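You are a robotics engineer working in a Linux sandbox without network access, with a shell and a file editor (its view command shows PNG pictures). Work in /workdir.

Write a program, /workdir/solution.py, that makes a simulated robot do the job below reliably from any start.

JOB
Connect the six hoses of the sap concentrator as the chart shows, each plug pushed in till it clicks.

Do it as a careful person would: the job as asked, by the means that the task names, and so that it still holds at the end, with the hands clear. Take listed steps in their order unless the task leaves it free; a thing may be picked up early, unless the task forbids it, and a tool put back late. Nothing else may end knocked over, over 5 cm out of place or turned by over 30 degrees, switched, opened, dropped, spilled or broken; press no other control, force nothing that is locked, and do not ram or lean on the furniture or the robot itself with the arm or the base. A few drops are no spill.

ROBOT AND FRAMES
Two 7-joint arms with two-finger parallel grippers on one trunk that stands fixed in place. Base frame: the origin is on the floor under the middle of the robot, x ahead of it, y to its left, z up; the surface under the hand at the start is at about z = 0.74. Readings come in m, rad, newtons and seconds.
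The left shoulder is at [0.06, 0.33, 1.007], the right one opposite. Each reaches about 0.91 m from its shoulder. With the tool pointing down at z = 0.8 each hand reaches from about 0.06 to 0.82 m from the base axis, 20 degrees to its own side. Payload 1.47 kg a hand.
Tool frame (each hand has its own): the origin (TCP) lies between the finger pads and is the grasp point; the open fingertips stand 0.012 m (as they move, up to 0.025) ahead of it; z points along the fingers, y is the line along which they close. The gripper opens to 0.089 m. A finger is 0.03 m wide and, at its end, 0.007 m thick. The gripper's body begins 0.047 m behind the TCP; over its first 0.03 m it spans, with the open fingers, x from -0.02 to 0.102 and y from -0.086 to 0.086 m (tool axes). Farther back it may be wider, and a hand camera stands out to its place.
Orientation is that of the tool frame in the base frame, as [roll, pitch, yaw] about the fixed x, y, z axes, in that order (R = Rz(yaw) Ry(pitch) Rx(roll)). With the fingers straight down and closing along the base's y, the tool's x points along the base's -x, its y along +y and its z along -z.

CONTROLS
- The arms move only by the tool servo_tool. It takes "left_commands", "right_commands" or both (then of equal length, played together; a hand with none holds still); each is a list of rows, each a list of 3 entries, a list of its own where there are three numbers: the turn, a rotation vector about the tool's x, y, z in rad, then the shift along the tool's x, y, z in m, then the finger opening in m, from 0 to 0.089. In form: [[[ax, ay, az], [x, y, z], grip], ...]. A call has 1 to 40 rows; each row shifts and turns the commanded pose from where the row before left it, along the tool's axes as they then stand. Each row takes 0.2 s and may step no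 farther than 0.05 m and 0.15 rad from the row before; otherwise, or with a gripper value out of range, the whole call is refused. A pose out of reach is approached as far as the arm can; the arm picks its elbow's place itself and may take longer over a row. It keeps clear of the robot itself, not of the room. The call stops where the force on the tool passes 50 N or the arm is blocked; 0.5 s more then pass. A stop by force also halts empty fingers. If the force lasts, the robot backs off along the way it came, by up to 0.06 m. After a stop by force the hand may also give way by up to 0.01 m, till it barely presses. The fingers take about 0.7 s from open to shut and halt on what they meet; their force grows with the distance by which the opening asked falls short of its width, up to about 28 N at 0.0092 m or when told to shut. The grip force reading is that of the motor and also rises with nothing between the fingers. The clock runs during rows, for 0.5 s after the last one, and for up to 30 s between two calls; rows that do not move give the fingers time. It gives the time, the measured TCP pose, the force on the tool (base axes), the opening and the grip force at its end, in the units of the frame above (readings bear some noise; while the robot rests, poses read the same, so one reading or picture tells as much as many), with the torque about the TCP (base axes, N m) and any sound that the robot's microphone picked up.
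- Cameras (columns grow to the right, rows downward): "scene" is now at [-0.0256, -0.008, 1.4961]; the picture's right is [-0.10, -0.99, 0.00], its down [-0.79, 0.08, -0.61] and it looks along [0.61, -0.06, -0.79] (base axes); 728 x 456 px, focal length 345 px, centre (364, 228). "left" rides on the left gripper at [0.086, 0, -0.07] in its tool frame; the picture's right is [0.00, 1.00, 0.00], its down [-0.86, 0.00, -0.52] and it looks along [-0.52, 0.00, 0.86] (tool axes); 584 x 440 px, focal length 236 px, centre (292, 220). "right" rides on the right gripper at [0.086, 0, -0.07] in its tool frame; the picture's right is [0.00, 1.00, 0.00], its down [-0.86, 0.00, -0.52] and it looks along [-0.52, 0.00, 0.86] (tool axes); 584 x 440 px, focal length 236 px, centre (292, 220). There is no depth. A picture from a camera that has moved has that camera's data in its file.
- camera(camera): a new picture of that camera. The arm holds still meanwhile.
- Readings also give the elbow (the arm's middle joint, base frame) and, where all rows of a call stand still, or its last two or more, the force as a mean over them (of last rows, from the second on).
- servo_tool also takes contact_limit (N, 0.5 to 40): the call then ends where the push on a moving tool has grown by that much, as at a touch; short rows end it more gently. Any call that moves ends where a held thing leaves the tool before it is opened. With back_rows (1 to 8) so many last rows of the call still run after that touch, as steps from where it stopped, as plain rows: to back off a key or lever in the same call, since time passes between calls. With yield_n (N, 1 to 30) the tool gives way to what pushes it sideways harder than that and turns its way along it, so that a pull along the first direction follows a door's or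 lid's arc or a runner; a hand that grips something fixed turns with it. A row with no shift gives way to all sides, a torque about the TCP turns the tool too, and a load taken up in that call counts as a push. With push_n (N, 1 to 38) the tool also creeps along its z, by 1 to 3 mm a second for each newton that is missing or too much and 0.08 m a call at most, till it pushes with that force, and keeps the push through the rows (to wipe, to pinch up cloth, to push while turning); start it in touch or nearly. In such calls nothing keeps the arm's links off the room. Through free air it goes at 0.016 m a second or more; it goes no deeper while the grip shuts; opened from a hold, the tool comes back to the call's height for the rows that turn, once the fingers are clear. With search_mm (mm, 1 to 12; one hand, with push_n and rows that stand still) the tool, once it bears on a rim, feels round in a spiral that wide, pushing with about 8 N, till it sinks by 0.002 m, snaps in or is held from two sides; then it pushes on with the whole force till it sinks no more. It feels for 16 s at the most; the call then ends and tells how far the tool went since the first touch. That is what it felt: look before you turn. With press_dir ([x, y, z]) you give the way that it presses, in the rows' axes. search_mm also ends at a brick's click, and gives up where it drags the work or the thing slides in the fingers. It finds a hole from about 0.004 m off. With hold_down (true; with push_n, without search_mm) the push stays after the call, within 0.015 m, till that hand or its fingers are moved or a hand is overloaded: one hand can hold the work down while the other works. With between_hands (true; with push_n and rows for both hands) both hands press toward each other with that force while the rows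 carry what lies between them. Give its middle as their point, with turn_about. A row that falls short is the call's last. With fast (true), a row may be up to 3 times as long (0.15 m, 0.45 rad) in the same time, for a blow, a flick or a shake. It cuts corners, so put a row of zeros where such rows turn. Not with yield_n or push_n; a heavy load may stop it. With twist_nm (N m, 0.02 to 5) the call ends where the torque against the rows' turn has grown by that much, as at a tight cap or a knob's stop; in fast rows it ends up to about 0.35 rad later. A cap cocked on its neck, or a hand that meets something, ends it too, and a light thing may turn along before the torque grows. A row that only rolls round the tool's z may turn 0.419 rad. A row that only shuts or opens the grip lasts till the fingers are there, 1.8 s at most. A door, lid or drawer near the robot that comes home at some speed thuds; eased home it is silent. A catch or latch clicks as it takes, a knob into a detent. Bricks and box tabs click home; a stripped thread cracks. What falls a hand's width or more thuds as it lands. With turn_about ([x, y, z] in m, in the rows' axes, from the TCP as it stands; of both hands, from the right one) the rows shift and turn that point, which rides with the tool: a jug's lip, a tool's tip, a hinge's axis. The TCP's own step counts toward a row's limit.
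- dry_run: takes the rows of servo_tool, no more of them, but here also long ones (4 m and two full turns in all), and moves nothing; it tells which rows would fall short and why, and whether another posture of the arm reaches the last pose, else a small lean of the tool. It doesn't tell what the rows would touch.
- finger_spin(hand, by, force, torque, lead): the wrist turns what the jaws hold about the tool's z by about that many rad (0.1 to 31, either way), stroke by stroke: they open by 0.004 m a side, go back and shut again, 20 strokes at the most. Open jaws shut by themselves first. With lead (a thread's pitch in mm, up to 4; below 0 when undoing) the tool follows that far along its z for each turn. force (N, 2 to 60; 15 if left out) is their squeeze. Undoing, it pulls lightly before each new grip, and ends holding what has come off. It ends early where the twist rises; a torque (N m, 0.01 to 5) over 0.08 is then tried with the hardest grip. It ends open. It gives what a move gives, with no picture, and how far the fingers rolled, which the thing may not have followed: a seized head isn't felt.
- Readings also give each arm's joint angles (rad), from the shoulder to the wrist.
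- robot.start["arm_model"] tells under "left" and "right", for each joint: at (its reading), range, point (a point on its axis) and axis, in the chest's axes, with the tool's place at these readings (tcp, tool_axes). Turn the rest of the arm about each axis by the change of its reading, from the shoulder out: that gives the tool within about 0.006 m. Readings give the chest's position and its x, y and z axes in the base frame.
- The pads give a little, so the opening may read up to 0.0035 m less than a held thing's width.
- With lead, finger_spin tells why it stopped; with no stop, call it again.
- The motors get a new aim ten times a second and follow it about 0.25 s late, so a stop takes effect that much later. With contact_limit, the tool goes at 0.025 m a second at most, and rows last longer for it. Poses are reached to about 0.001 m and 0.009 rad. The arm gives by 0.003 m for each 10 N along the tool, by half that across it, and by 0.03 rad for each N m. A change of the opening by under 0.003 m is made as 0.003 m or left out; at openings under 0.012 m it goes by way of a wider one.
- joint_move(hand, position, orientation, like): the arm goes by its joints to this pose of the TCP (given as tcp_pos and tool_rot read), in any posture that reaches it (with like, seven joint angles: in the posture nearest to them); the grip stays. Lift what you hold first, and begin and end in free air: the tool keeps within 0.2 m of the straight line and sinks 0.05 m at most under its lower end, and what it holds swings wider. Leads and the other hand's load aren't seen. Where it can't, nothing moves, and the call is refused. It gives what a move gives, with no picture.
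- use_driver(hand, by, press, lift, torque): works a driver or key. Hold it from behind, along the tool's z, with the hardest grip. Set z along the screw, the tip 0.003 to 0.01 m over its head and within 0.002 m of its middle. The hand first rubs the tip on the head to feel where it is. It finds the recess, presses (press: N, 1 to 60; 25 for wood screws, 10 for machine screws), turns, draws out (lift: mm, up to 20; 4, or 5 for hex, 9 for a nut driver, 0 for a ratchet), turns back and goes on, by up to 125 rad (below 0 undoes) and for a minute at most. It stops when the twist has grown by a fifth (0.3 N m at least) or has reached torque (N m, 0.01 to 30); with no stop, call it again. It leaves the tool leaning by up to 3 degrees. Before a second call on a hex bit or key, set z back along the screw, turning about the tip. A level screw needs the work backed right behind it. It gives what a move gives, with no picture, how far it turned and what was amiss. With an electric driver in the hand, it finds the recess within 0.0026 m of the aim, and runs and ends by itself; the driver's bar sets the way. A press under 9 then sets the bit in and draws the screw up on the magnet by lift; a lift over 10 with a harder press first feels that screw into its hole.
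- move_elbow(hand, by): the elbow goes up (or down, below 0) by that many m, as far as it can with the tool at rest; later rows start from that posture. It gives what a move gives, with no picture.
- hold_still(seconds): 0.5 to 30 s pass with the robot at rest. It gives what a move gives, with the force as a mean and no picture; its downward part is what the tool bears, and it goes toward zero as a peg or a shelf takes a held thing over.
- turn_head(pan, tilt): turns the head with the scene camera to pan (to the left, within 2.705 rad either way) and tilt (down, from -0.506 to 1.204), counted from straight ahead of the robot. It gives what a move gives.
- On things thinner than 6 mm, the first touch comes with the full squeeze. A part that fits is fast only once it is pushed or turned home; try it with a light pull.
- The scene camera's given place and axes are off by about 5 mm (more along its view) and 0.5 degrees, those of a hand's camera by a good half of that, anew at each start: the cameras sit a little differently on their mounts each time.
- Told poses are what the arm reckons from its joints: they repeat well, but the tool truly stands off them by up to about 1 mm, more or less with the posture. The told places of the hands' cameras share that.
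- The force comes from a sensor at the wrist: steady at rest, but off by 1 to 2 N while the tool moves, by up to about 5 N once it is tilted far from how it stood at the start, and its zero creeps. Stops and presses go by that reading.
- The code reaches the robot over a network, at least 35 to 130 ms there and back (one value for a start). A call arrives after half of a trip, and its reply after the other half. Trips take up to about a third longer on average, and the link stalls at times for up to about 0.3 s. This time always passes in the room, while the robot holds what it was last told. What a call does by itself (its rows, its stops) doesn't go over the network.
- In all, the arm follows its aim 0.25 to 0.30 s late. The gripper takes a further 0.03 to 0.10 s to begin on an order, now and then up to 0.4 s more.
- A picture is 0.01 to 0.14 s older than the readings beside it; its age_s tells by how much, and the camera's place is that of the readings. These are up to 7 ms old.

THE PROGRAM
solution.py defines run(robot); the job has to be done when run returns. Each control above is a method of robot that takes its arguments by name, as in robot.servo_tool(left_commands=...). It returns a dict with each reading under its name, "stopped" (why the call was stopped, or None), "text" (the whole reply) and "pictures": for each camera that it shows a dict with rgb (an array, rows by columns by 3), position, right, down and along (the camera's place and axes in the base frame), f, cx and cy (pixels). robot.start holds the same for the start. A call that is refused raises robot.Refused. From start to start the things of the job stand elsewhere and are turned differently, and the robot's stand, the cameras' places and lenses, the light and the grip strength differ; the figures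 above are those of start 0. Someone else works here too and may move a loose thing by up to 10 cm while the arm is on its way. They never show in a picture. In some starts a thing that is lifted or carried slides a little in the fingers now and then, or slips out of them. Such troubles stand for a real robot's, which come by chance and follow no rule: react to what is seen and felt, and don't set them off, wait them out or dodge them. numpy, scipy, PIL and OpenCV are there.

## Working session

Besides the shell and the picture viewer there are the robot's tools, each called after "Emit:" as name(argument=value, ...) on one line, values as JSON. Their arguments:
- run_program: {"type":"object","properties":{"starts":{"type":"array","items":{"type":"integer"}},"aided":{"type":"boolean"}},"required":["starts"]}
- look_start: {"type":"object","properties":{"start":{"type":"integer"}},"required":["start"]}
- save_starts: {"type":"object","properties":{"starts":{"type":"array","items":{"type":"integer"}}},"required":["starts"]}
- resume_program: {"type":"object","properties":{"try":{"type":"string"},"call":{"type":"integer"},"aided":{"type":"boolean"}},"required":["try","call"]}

Start 0 reads:
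t: 0.0
left_tcp_pos: [0.4231, 0.1872, 1.0394]
left_tool_rot: [3.141, 0.0, 3.142]
left_contact_force: [0.0, 0.0, 0.0]
left_ft_torque: [0.0, 0.0, 0.0]
left_grip_width: 0.0888
left_grasp_force: 0.2
left_joint angles: [1.264, -0.429, -0.738, 2.129, -0.291, 1.347, -2.503]
left_elbow: [0.0669, 0.4228, 1.29]
right_tcp_pos: [0.4077, -0.2186, 1.0308]
right_tool_rot: [-3.142, 0.002, -3.138]
right_contact_force: [0.0, 0.0, 0.0]
right_ft_torque: [0.0, 0.0, 0.0]
right_grip_width: 0.0888
right_grasp_force: 0.0
right_joint angles: [1.131, -0.515, -0.663, 2.227, -0.318, 1.344, -2.539]
right_elbow: [0.043, -0.442, 1.2821]
chest position: [-0.0, -0.0001, 1.007]
chest axes: [[1.0, 0.0004, 0.0], [-0.0004, 1.0, 0.0], [0.0, 0.0, 1.0]]
head pan, tilt: [-0.105, 0.915]
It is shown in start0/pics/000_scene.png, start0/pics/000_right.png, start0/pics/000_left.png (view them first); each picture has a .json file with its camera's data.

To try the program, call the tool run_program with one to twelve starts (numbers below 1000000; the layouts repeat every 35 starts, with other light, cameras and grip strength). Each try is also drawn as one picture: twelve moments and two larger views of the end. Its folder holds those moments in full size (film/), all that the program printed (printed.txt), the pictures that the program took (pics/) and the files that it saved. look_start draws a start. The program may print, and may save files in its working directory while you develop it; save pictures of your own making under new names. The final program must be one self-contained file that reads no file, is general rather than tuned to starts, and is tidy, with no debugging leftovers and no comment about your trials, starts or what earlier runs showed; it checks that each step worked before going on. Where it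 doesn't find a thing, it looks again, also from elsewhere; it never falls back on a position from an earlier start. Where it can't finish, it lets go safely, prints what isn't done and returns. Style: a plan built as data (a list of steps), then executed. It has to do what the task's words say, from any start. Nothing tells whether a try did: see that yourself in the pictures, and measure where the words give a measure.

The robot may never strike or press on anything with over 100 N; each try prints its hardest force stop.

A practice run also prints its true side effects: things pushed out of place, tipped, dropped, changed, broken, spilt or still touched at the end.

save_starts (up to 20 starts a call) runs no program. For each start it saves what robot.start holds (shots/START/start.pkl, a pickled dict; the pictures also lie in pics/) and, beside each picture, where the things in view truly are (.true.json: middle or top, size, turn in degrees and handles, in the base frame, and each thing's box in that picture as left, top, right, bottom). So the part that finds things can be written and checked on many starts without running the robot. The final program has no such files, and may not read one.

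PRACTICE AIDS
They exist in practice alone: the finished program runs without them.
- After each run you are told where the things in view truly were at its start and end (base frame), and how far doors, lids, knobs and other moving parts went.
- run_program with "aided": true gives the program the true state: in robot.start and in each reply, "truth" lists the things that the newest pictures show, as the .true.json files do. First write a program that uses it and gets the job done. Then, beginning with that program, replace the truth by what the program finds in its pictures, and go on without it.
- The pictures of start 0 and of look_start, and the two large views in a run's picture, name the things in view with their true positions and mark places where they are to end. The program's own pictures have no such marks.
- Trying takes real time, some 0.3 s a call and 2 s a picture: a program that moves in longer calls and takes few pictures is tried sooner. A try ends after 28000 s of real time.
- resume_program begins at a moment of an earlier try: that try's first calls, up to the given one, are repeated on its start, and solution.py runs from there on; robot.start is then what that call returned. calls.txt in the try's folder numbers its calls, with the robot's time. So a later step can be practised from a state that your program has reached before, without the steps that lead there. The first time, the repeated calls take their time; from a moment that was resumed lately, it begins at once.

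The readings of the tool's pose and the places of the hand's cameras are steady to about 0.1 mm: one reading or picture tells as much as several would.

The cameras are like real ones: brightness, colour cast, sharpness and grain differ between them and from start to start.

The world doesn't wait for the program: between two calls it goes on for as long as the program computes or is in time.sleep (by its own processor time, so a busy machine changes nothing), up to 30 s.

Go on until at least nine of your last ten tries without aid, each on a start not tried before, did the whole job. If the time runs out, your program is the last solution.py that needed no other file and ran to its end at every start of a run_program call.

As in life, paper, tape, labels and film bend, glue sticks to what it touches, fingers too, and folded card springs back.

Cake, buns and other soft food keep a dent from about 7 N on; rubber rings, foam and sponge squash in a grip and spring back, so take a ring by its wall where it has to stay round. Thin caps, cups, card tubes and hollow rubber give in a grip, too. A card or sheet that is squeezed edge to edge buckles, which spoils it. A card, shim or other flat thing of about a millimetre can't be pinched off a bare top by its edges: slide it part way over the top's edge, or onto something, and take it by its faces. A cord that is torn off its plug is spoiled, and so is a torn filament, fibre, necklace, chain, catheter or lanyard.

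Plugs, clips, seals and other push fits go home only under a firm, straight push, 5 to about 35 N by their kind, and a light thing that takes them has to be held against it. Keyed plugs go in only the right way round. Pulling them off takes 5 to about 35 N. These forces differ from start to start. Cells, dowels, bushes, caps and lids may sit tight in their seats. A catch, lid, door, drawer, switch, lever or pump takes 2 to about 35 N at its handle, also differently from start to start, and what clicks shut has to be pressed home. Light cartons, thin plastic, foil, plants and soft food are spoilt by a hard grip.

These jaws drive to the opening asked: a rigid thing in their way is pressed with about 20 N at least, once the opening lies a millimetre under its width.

```bash
cd /workdir && ls -laR . | head -50 && cat start0/pics/*.json && nproc && free -g && python3 -c "import cv2, scipy, numpy; print(cv2.__version__, scipy.__version__, numpy.__version__)"
```

```text
.:
total 16
drwxr-xr-x  4 agent agent 4096 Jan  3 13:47 .
drwxr-xr-x 22 root  root  4096 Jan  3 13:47 ..
drwxr-xr-x  2 agent agent 4096 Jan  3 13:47 pics
drwxr-xr-x  3 agent agent 4096 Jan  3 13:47 start0

./pics:
total 8
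drwxr-xr-x 2 agent agent 4096 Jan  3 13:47 .
drwxr-xr-x 4 agent agent 4096 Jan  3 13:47 ..

./start0:
total 12
drwxr-xr-x 3 agent agent 4096 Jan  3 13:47 .
drwxr-xr-x 4 agent agent 4096 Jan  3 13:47 ..
drwxr-xr-x 2 agent agent 4096 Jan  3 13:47 pics

./start0/pics:
total 1232
drwxr-xr-x 2 agent agent   4096 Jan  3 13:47 .
drwxr-xr-x 3 agent agent   4096 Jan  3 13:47 ..
-rw-r--r-- 1 agent agent    195 Jan  1  1970 000_left.json
-rw-r--r-- 1 agent agent 368482 Jan  1  1970 000_left.png
-rw-r--r-- 1 agent agent    190 Jan  1  1970 000_right.json
-rw-r--r-- 1 agent agent 341574 Jan  1  1970 000_right.png
-rw-r--r-- 1 agent agent    200 Jan  1  1970 000_scene.json
-rw-r--r-- 1 agent agent 526737 Jan  1  1970 000_scene.png
{"position": [0.3378, 0.1863, 1.1098], "right": [-0.0015, 1.0, 0.0011], "down": [0.8565, 0.0007, 0.5163], "along": [0.5163, 0.0016, -0.8565], "f": 235.7, "cx": 292.0, "cy": 220.0, "age_s": 0.104}{"position": [0.3221, -0.2178, 1.1], "right": [-0.004, 1.0, 0.001], "down": [0.8559, 0.0029, 0.5172], "along": [0.5172, 0.003, -0.8559], "f": 235.7, "cx": 292.0, "cy": 220.0, "age_s": 0.096}{"position": [-0.0256, -0.008, 1.4961], "right": [-0.1038, -0.9946, 0.0], "down": [-0.7882, 0.0823, -0.6099], "along": [0.6066, -0.0633, -0.7925], "f": 345.1, "cx": 364.0, "cy": 228.0, "age_s": 0.094}2
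               total        used        free      shared  buff/cache   available
Mem:               3           0           3           0           0           3
Swap:              0           0           0
4.12.0 1.16.1 2.3.5
```

View /workdir/start0/pics/000_scene.png

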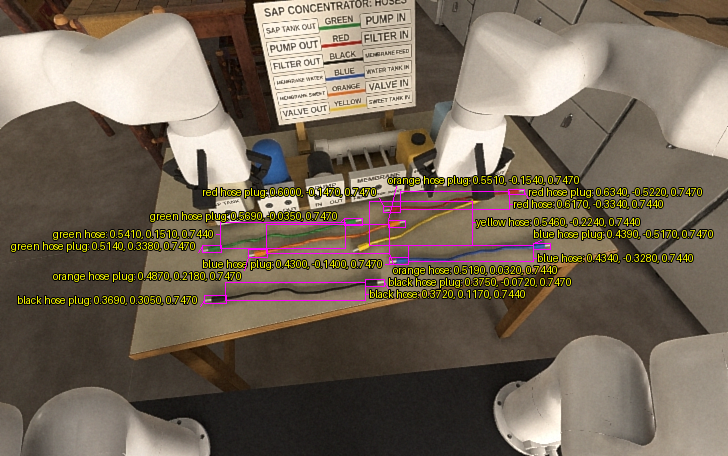

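View /workdir/start0/pics/000_right.png

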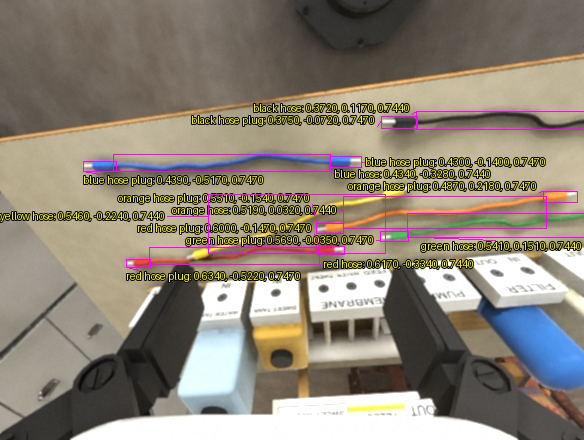

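View /workdir/start0/pics/000_left.png

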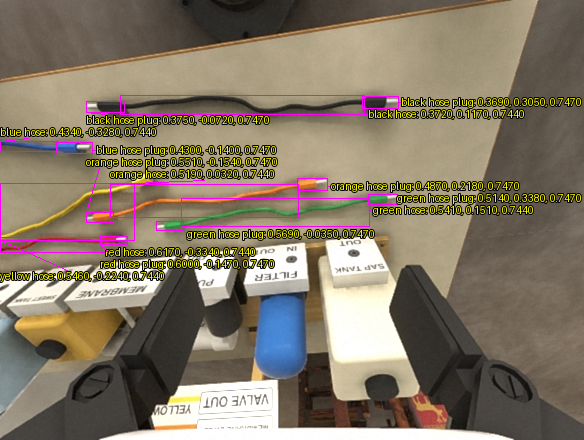

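Emit:
save_starts(starts=[0,1,2,3,4,5,6,7,8,9,10,11,12,13,14,15,16,17,18,19])

```text
shots/0: start.pkl, pics/000_scene.true.json, pics/000_right.true.json, pics/000_left.true.json
shots/1: start.pkl, pics/000_scene.true.json, pics/000_right.true.json, pics/000_left.true.json
shots/2: start.pkl, pics/000_scene.true.json, pics/000_right.true.json, pics/000_left.true.json
shots/3: start.pkl, pics/000_scene.true.json, pics/000_right.true.json, pics/000_left.true.json
shots/4: start.pkl, pics/000_scene.true.json, pics/000_right.true.json, pics/000_left.true.json
shots/5: start.pkl, pics/000_scene.true.json, pics/000_right.true.json, pics/000_left.true.json
shots/6: start.pkl, pics/000_scene.true.json, pics/000_right.true.json, pics/000_left.true.json
shots/7: start.pkl, pics/000_scene.true.json, pics/000_right.true.json, pics/000_left.true.json
shots/8: start.pkl, pics/000_scene.true.json, pics/000_right.true.json, pics/000_left.true.json
shots/9: start.pkl, pics/000_scene.true.json, pics/000_right.true.json, pics/000_left.true.json
shots/10: start.pkl, pics/000_scene.true.json, pics/000_right.true.json, pics/000_left.true.json
shots/11: start.pkl, pics/000_scene.true.json, pics/000_right.true.json, pics/000_left.true.json
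shots/12: start.pkl, pics/000_scene.true.json, pics/000_right.true.json, pics/000_left.true.json
shots/13: start.pkl, pics/000_scene.true.json, pics/000_right.true.json, pics/000_left.true.json
shots/14: start.pkl, pics/000_scene.true.json, pics/000_right.true.json, pics/000_left.true.json
shots/15: start.pkl, pics/000_scene.true.json, pics/000_right.true.json, pics/000_left.true.json
shots/16: start.pkl, pics/000_scene.true.json, pics/000_right.true.json, pics/000_left.true.json
shots/17: start.pkl, pics/000_scene.true.json, pics/000_right.true.json, pics/000_left.true.json
shots/18: start.pkl, pics/000_scene.true.json, pics/000_right.true.json, pics/000_left.true.json
shots/19: start.pkl, pics/000_scene.true.json, pics/000_right.true.json, pics/000_left.true.json
```

Emit:
save_starts(starts=[20,21,22,23,24,25,26,27,28,29,30,31,32,33,34])

```text
shots/20: start.pkl, pics/000_scene.true.json, pics/000_right.true.json, pics/000_left.true.json
shots/21: start.pkl, pics/000_scene.true.json, pics/000_right.true.json, pics/000_left.true.json
shots/22: start.pkl, pics/000_scene.true.json, pics/000_right.true.json, pics/000_left.true.json
shots/23: start.pkl, pics/000_scene.true.json, pics/000_right.true.json, pics/000_left.true.json
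shots/24: start.pkl, pics/000_scene.true.json, pics/000_right.true.json, pics/000_left.true.json
shots/25: start.pkl, pics/000_scene.true.json, pics/000_right.true.json, pics/000_left.true.json
shots/26: start.pkl, pics/000_scene.true.json, pics/000_right.true.json, pics/000_left.true.json
shots/27: start.pkl, pics/000_scene.true.json, pics/000_right.true.json, pics/000_left.true.json
shots/28: start.pkl, pics/000_scene.true.json, pics/000_right.true.json, pics/000_left.true.json
shots/29: start.pkl, pics/000_scene.true.json, pics/000_right.true.json, pics/000_left.true.json
shots/30: start.pkl, pics/000_scene.true.json, pics/000_right.true.json, pics/000_left.true.json
shots/31: start.pkl, pics/000_scene.true.json, pics/000_right.true.json, pics/000_left.true.json
shots/32: start.pkl, pics/000_scene.true.json, pics/000_right.true.json, pics/000_left.true.json
shots/33: start.pkl, pics/000_scene.true.json, pics/000_right.true.json, pics/000_left.true.json
shots/34: start.pkl, pics/000_scene.true.json, pics/000_right.true.json, pics/000_left.true.json
```

```bash
cd /workdir && ls -la shots/0 shots/0/pics && cat shots/0/pics/000_scene.true.json && python3 -c "
import pickle
d=pickle.load(open('shots/0/start.pkl','rb'))
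for k,v in d.items():
    if k=='pictures':
        for c,p in v.items():
            print(c,{a:(b if a!='rgb' else b.shape) for a,b in p.items()})
    else: print(k,repr(v))
"; pip list 2>/dev/null; which gcc g++ clang; fc-list | head
```

```text
shots/0:
total 2496
drwxr-xr-x  3 agent agent    4096 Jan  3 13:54 .
drwxr-xr-x 37 agent agent    4096 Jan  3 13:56 ..
drwxr-xr-x  2 agent agent    4096 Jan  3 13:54 pics
-rw-r--r--  1 agent agent 2542409 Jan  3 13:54 start.pkl

shots/0/pics:
total 1232
drwxr-xr-x 2 agent agent   4096 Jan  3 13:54 .
drwxr-xr-x 3 agent agent   4096 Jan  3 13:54 ..
-rw-r--r-- 1 agent agent    195 Jan  1  1970 000_left.json
-rw-r--r-- 1 agent agent 361312 Jan  1  1970 000_left.png
-rw-r--r-- 1 agent agent   2966 Jan  1  1970 000_left.true.json
-rw-r--r-- 1 agent agent    190 Jan  1  1970 000_right.json
-rw-r--r-- 1 agent agent 331196 Jan  1  1970 000_right.png
-rw-r--r-- 1 agent agent   2978 Jan  1  1970 000_right.true.json
-rw-r--r-- 1 agent agent    200 Jan  1  1970 000_scene.json
-rw-r--r-- 1 agent agent 530068 Jan  1  1970 000_scene.png
-rw-r--r-- 1 agent agent   3037 Jan  1  1970 000_scene.true.json
{"time_s": 0.0, "things": [{"name": "green hose", "centre": [0.541, 0.151, 0.744], "corners": [[0.566, -0.014, 0.747], [0.517, 0.316, 0.747], [0.517, 0.316, 0.747], [0.566, -0.014, 0.747]], "top_z": 0.747, "box": [220, 222, 345, 248]}, {"name": "green hose plug", "centre": [0.514, 0.338, 0.747], "size": [0.014, 0.014, 0.047], "yaw": 10.0, "tilt": 90, "foot_top_z": [0.74, 0.754], "box": [202, 245, 221, 252]}, {"name": "green hose plug", "centre": [0.569, -0.035, 0.747], "size": [0.014, 0.014, 0.047], "yaw": 9.0, "tilt": 90, "foot_top_z": [0.74, 0.754], "box": [344, 218, 362, 225]}, {"name": "red hose", "centre": [0.617, -0.334, 0.744], "corners":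 [[0.632, -0.501, 0.747], [0.602, -0.168, 0.747], [0.602, -0.168, 0.747], [0.632, -0.501, 0.747]], "top_z": 0.747, "box": [400, 191, 509, 209]}, {"name": "red hose plug", "centre": [0.6, -0.147, 0.747], "size": [0.014, 0.014, 0.047], "yaw": 7.0, "tilt": 90, "foot_top_z": [0.74, 0.754], "box": [383, 206, 400, 212]}, {"name": "red hose plug", "centre": [0.634, -0.522, 0.747], "size": [0.014, 0.014, 0.047], "yaw": 7.0, "tilt": 90, "foot_top_z": [0.74, 0.754], "box": [508, 189, 524, 194]}, {"name": "black hose", "centre": [0.372, 0.117, 0.744], "corners": [[0.369, 0.284, 0.747], [0.369, 0.284, 0.747], [0.375, -0.05, 0.747], [0.375, -0.05, 0.747]], "top_z": 0.747, "box": [225, 282, 365, 300]}, {"name": "black hose plug", "centre": [0.369, 0.305, 0.747], "size": [0.014, 0.014, 0.047], "yaw": 2.0, "tilt": 90, "foot_top_z": [0.74, 0.754], "box": [204, 295, 226, 303]}, {"name": "black hose plug", "centre": [0.375, -0.072, 0.747], "size": [0.014, 0.014, 0.047], "yaw": 2.0, "tilt": 90, "foot_top_z": [0.74, 0.754], "box": [365, 279, 384, 286]}, {"name": "blue hose", "centre": [0.434, -0.328, 0.744], "corners": [[0.431, -0.161, 0.747], [0.431, -0.161, 0.747], [0.438, -0.495, 0.747], [0.438, -0.495, 0.747]], "top_z": 0.747, "box": [408, 245, 533, 261]}, {"name": "blue hose plug", "centre": [0.43, -0.14, 0.747], "size": [0.014, 0.014, 0.047], "yaw": 3.0, "tilt": 90, "foot_top_z": [0.74, 0.754], "box": [389, 257, 408, 264]}, {"name": "blue hose plug", "centre": [0.439, -0.517, 0.747], "size": [0.014, 0.014, 0.047], "yaw": 3.0, "tilt": 90, "foot_top_z": [0.74, 0.754], "box": [533, 243, 550, 249]}, {"name": "orange hose", "centre": [0.519, 0.032, 0.744], "corners": [[0.548, -0.133, 0.747], [0.491, 0.197, 0.747], [0.491, 0.197, 0.747], [0.548, -0.133, 0.747]], "top_z": 0.747, "box": [266,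 224, 389, 253]}, {"name": "orange hose plug", "centre": [0.487, 0.218, 0.747], "size": [0.014, 0.014, 0.047], "yaw": 12.0, "tilt": 90, "foot_top_z": [0.74, 0.754], "box": [248, 249, 267, 257]}, {"name": "orange hose plug", "centre": [0.551, -0.154, 0.747], "size": [0.014, 0.014, 0.047], "yaw": 12.0, "tilt": 90, "foot_top_z": [0.74, 0.754], "box": [388, 220, 405, 227]}, {"name": "yellow hose", "centre": [0.546, -0.224, 0.744], "corners": [[0.605, -0.38, 0.747], [0.487, -0.068, 0.747], [0.487, -0.068, 0.747], [0.605, -0.38, 0.747]], "top_z": 0.747, "box": [369, 201, 472, 245]}]}stopped None
text 't: 0.0\nleft_tcp_pos: [0.4231, 0.1872, 1.0394]\nleft_tool_rot: [3.141, 0.0, 3.142]\nleft_contact_force: [0.0, 0.0, 0.0]\nleft_ft_torque: [0.0, 0.0, 0.0]\nleft_grip_width: 0.0888\nleft_grasp_force: 0.2\nleft_joint angles: [1.264, -0.429, -0.738, 2.129, -0.291, 1.347, -2.503]\nleft_elbow: [0.0669, 0.4228, 1.29]\nright_tcp_pos: [0.4077, -0.2186, 1.0308]\nright_tool_rot: [-3.142, 0.002, -3.138]\nright_contact_force: [0.0, 0.0, 0.0]\nright_ft_torque: [0.0, 0.0, 0.0]\nright_grip_width: 0.0888\nright_grasp_force: 0.0\nright_joint angles: [1.131, -0.515, -0.663, 2.227, -0.318, 1.344, -2.539]\nright_elbow: [0.043, -0.442, 1.2821]\nchest position: [-0.0, -0.0001, 1.007]\nchest axes: [[1.0, 0.0004, 0.0], [-0.0004, 1.0, 0.0], [0.0, 0.0, 1.0]]\nhead pan, tilt: [-0.105, 0.915]'
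t 0.0
left_tcp_pos [0.4231, 0.1872, 1.0394]
left_tool_rot [3.141, 0.0, 3.142]
left_contact_force [0.0, 0.0, 0.0]
left_ft_torque [0.0, 0.0, 0.0]
left_grip_width 0.0888
left_grasp_force 0.2
left_joint angles [1.264, -0.429, -0.738, 2.129, -0.291, 1.347, -2.503]
left_elbow [0.0669, 0.4228, 1.29]
right_tcp_pos [0.4077, -0.2186, 1.0308]
right_tool_rot [-3.142, 0.002, -3.138]
right_contact_force [0.0, 0.0, 0.0]
right_ft_torque [0.0, 0.0, 0.0]
right_grip_width 0.0888
right_grasp_force 0.0
right_joint angles [1.131, -0.515, -0.663, 2.227, -0.318, 1.344, -2.539]
right_elbow [0.043, -0.442, 1.2821]
chest position [-0.0, -0.0001, 1.007]
chest axes [[1.0, 0.0004, 0.0], [-0.0004, 1.0, 0.0], [0.0, 0.0, 1.0]]
head pan, tilt [-0.105, 0.915]
scene {'position': array([-0.0256, -0.008 ,  1.4961]), 'right': array([-0.1038, -0.9946,  0.    ]), 'down': array([-0.7882,  0.0823, -0.6099]), 'along': array([ 0.6066, -0.0633, -0.7925]), 'f': 345.1, 'cx': 364.0, 'cy': 228.0, 'age_s': 0.094, 'rgb': (456, 728, 3)}
right {'position': array([ 0.3221, -0.2178,  1.1   ]), 'right': array([-0.004,  1.   ,  0.001]), 'down': array([0.8559, 0.0029, 0.5172]), 'along': array([ 0.5172,  0.003 , -0.8559]), 'f': 235.7, 'cx': 292.0, 'cy': 220.0, 'age_s': 0.096, 'rgb': (440, 584, 3)}
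left {'position': array([0.3378, 0.1863, 1.1098]), 'right': array([-0.0015,  1.    ,  0.0011]), 'down': array([8.565e-01, 7.000e-04, 5.163e-01]), 'along': array([ 0.5163,  0.0016, -0.8565]), 'f': 235.7, 'cx': 292.0, 'cy': 220.0, 'age_s': 0.104, 'rgb': (440, 584, 3)}
arm_model {'left': {'at': [1.26432, -0.42918, -0.73897, 2.1293, -0.29182, 1.34792, -2.50263], 'range': [[-3.05433, 3.05433], [-2.02458, 2.05949], [-3.05433, 3.05433], [-0.05236, 3.15905], [-3.05433, 3.05433], [-1.65806, 3.10669], [-3.05433, 3.05433]], 'point': [[0.06, 0.33, 0.0], [0.06, 0.33, 0.0], [0.0232, 0.4462, 0.2664], [0.0676, 0.4233, 0.2826], [0.3622, 0.2322, 0.2793], [0.3622, 0.2322, 0.2793], [0.4232, 0.187, 0.1823]], 'axis': [[0.0, 0.0, -1.0], [0.9534, 0.3017, 0.0], [0.1255, -0.3967, -0.9093], [0.52, 0.8069, -0.2803], [-0.783, 0.5814, 0.221], [0.5962, 0.8028, 0.0003], [-0.0001, -0.0003, 1.0]], 'slides': [False, False, False, False, False, False, False], 'tcp': [0.4233, 0.187, 0.0325], 'tool_axes': [[-1.0, -0.0002, -0.0001], [-0.0002, 1.0, 0.0003], [0.0001, 0.0003, -1.0]]}, 'right': {'at': [1.1301, -0.51435, -0.6634, 2.22687, -0.31678, 1.3439, -2.53858], 'range': [[-3.05433, 3.05433], [-2.02458, 2.05949], [-3.05433, 3.05433], [-0.05236, 3.15905], [-3.05433, 3.05433], [-1.65806, 3.10669], [-3.05433, 3.05433]], 'point': [[0.06, -0.33, 0.0], [0.06, -0.33, 0.0], [-0.0015, -0.4604, 0.2551], [0.0431, -0.4416, 0.2754], [0.3448, -0.2619, 0.2705], [0.3448, -0.2619, 0.2705], [0.4074, -0.2186, 0.1736]], 'axis': [[0.0, 0.0, 1.0], [-0.9045, 0.4265, 0.0], [-0.2098, -0.445, 0.8706], [-0.484, 0.8209, 0.303], [0.8012, 0.555, -0.2239], [-0.5696, 0.8219, -0.0007], [0.0013, 0.0, -1.0]], 'slides': [False, False, False, False, False, False, False], 'tcp': [0.4076, -0.2186, 0.0238], 'tool_axes': [[-1.0, -0.003, -0.0013], [-0.003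, 1.0, 0.0], [0.0013, 0.0, -1.0]]}}which: no gcc in (/usr/local/sbin:/usr/local/bin:/usr/sbin:/usr/bin:/sbin:/bin)
which: no g++ in (/usr/local/sbin:/usr/local/bin:/usr/sbin:/usr/bin:/sbin:/bin)
which: no clang in (/usr/local/sbin:/usr/local/bin:/usr/sbin:/usr/bin:/sbin:/bin)
bash: fc-list: command not found
```

View /workdir/tmp/m0.png

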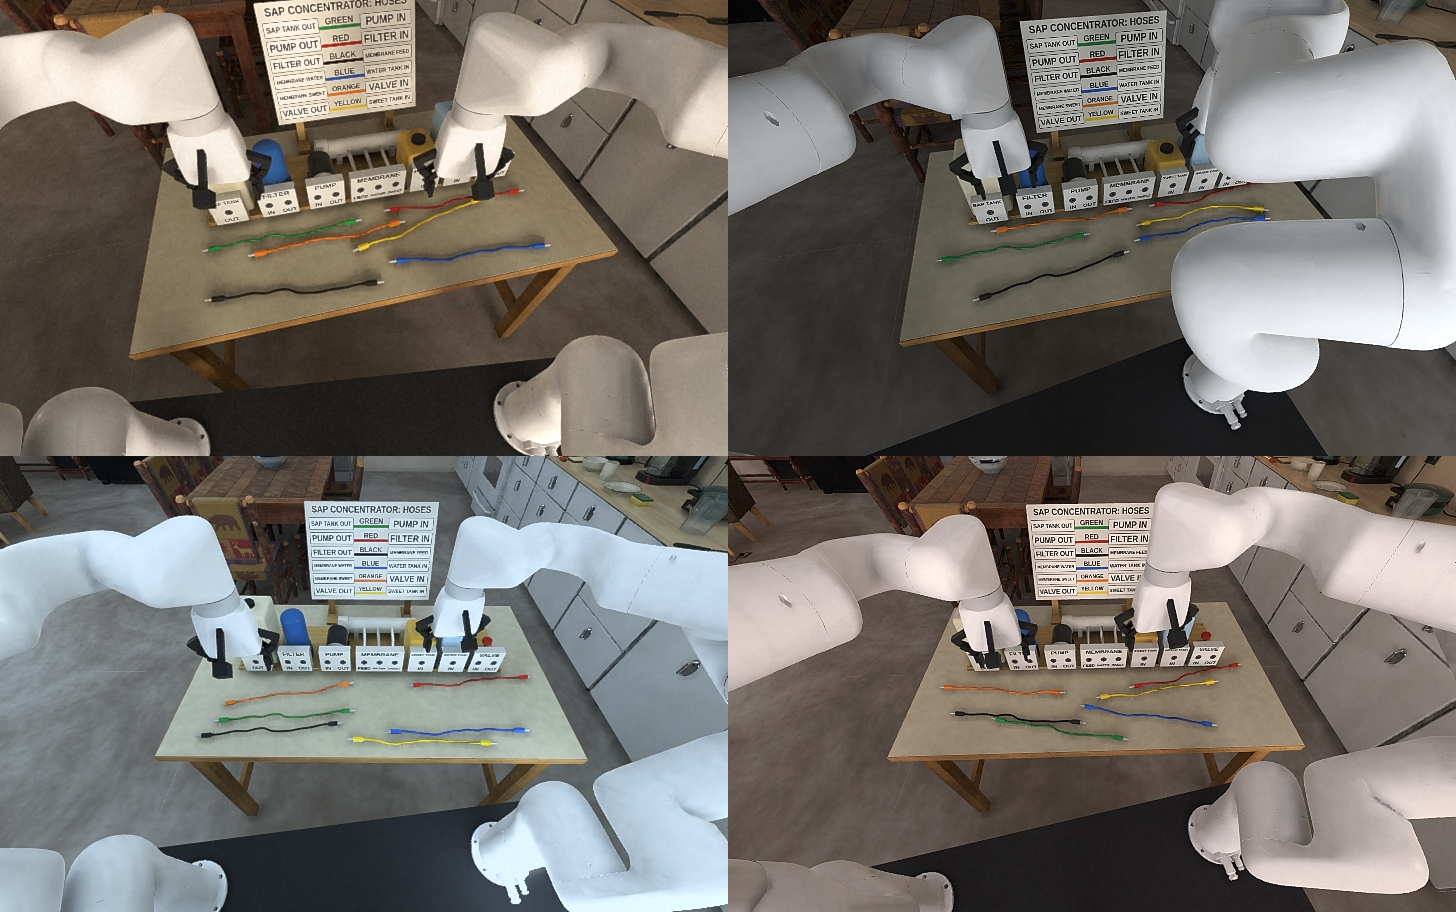

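View /workdir/tmp/z0.png

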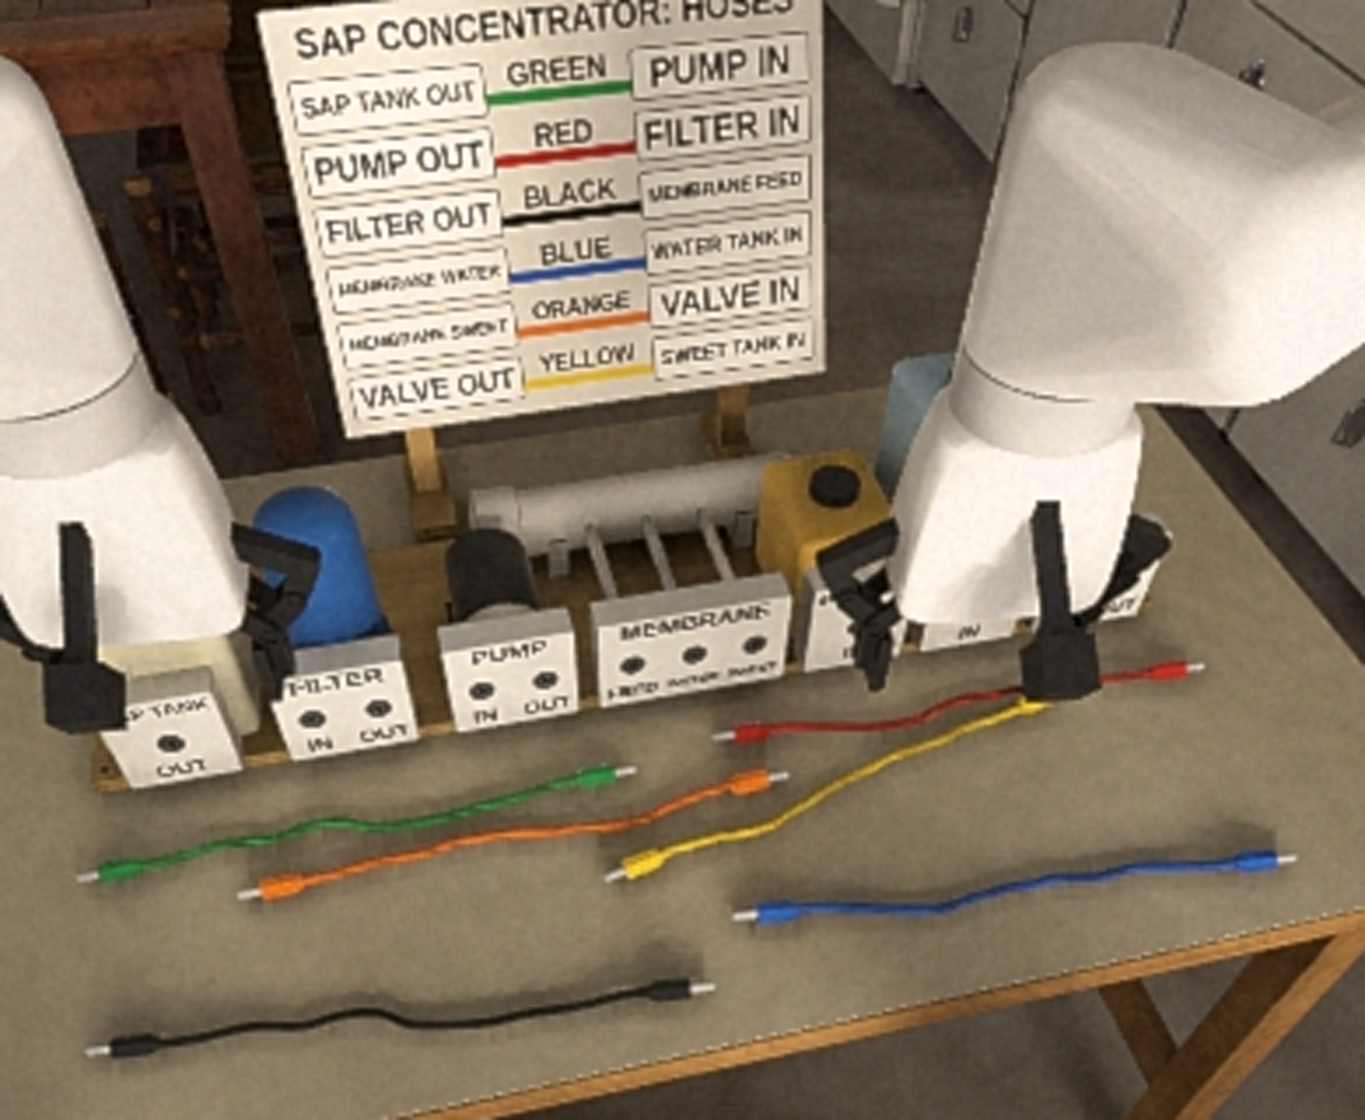

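```bash
cd /workdir && cat > tmp/mont.py <<'E'
import cv2, numpy as np, pickle
def load(i): return pickle.load(open(f'shots/{i}/start.pkl','rb'))
def proj(p,P):
    d=P-p['position']; z=d@p['along']
    return np.stack([p['cx']+p['f']*(d@p['right'])/z,p['cy']+p['f']*(d@p['down'])/z],-1)
tiles=[]
for i in range(35):
    s=load(i); p=s['pictures']['scene']
    c=proj(p,np.array([0.72,-0.08,0.85]))
    im=cv2.getRectSubPix(p['rgb'][:,:,::-1].copy(),(440,330),(float(c[0]),float(c[1])))
    cv2.putText(im,str(i),(5,25),0,0.9,(0,255,255),2)
    tiles.append(im)
tiles.append(tiles[0]*0)
for k in range(3):
    t=tiles[12*k:12*k+12]
    cv2.imwrite(f'tmp/m{k}.png',np.vstack([np.hstack(t[4*r:4*r+4]) for r in range(3)]))
E
python3 tmp/mont.py
```

```text
(no output)
```

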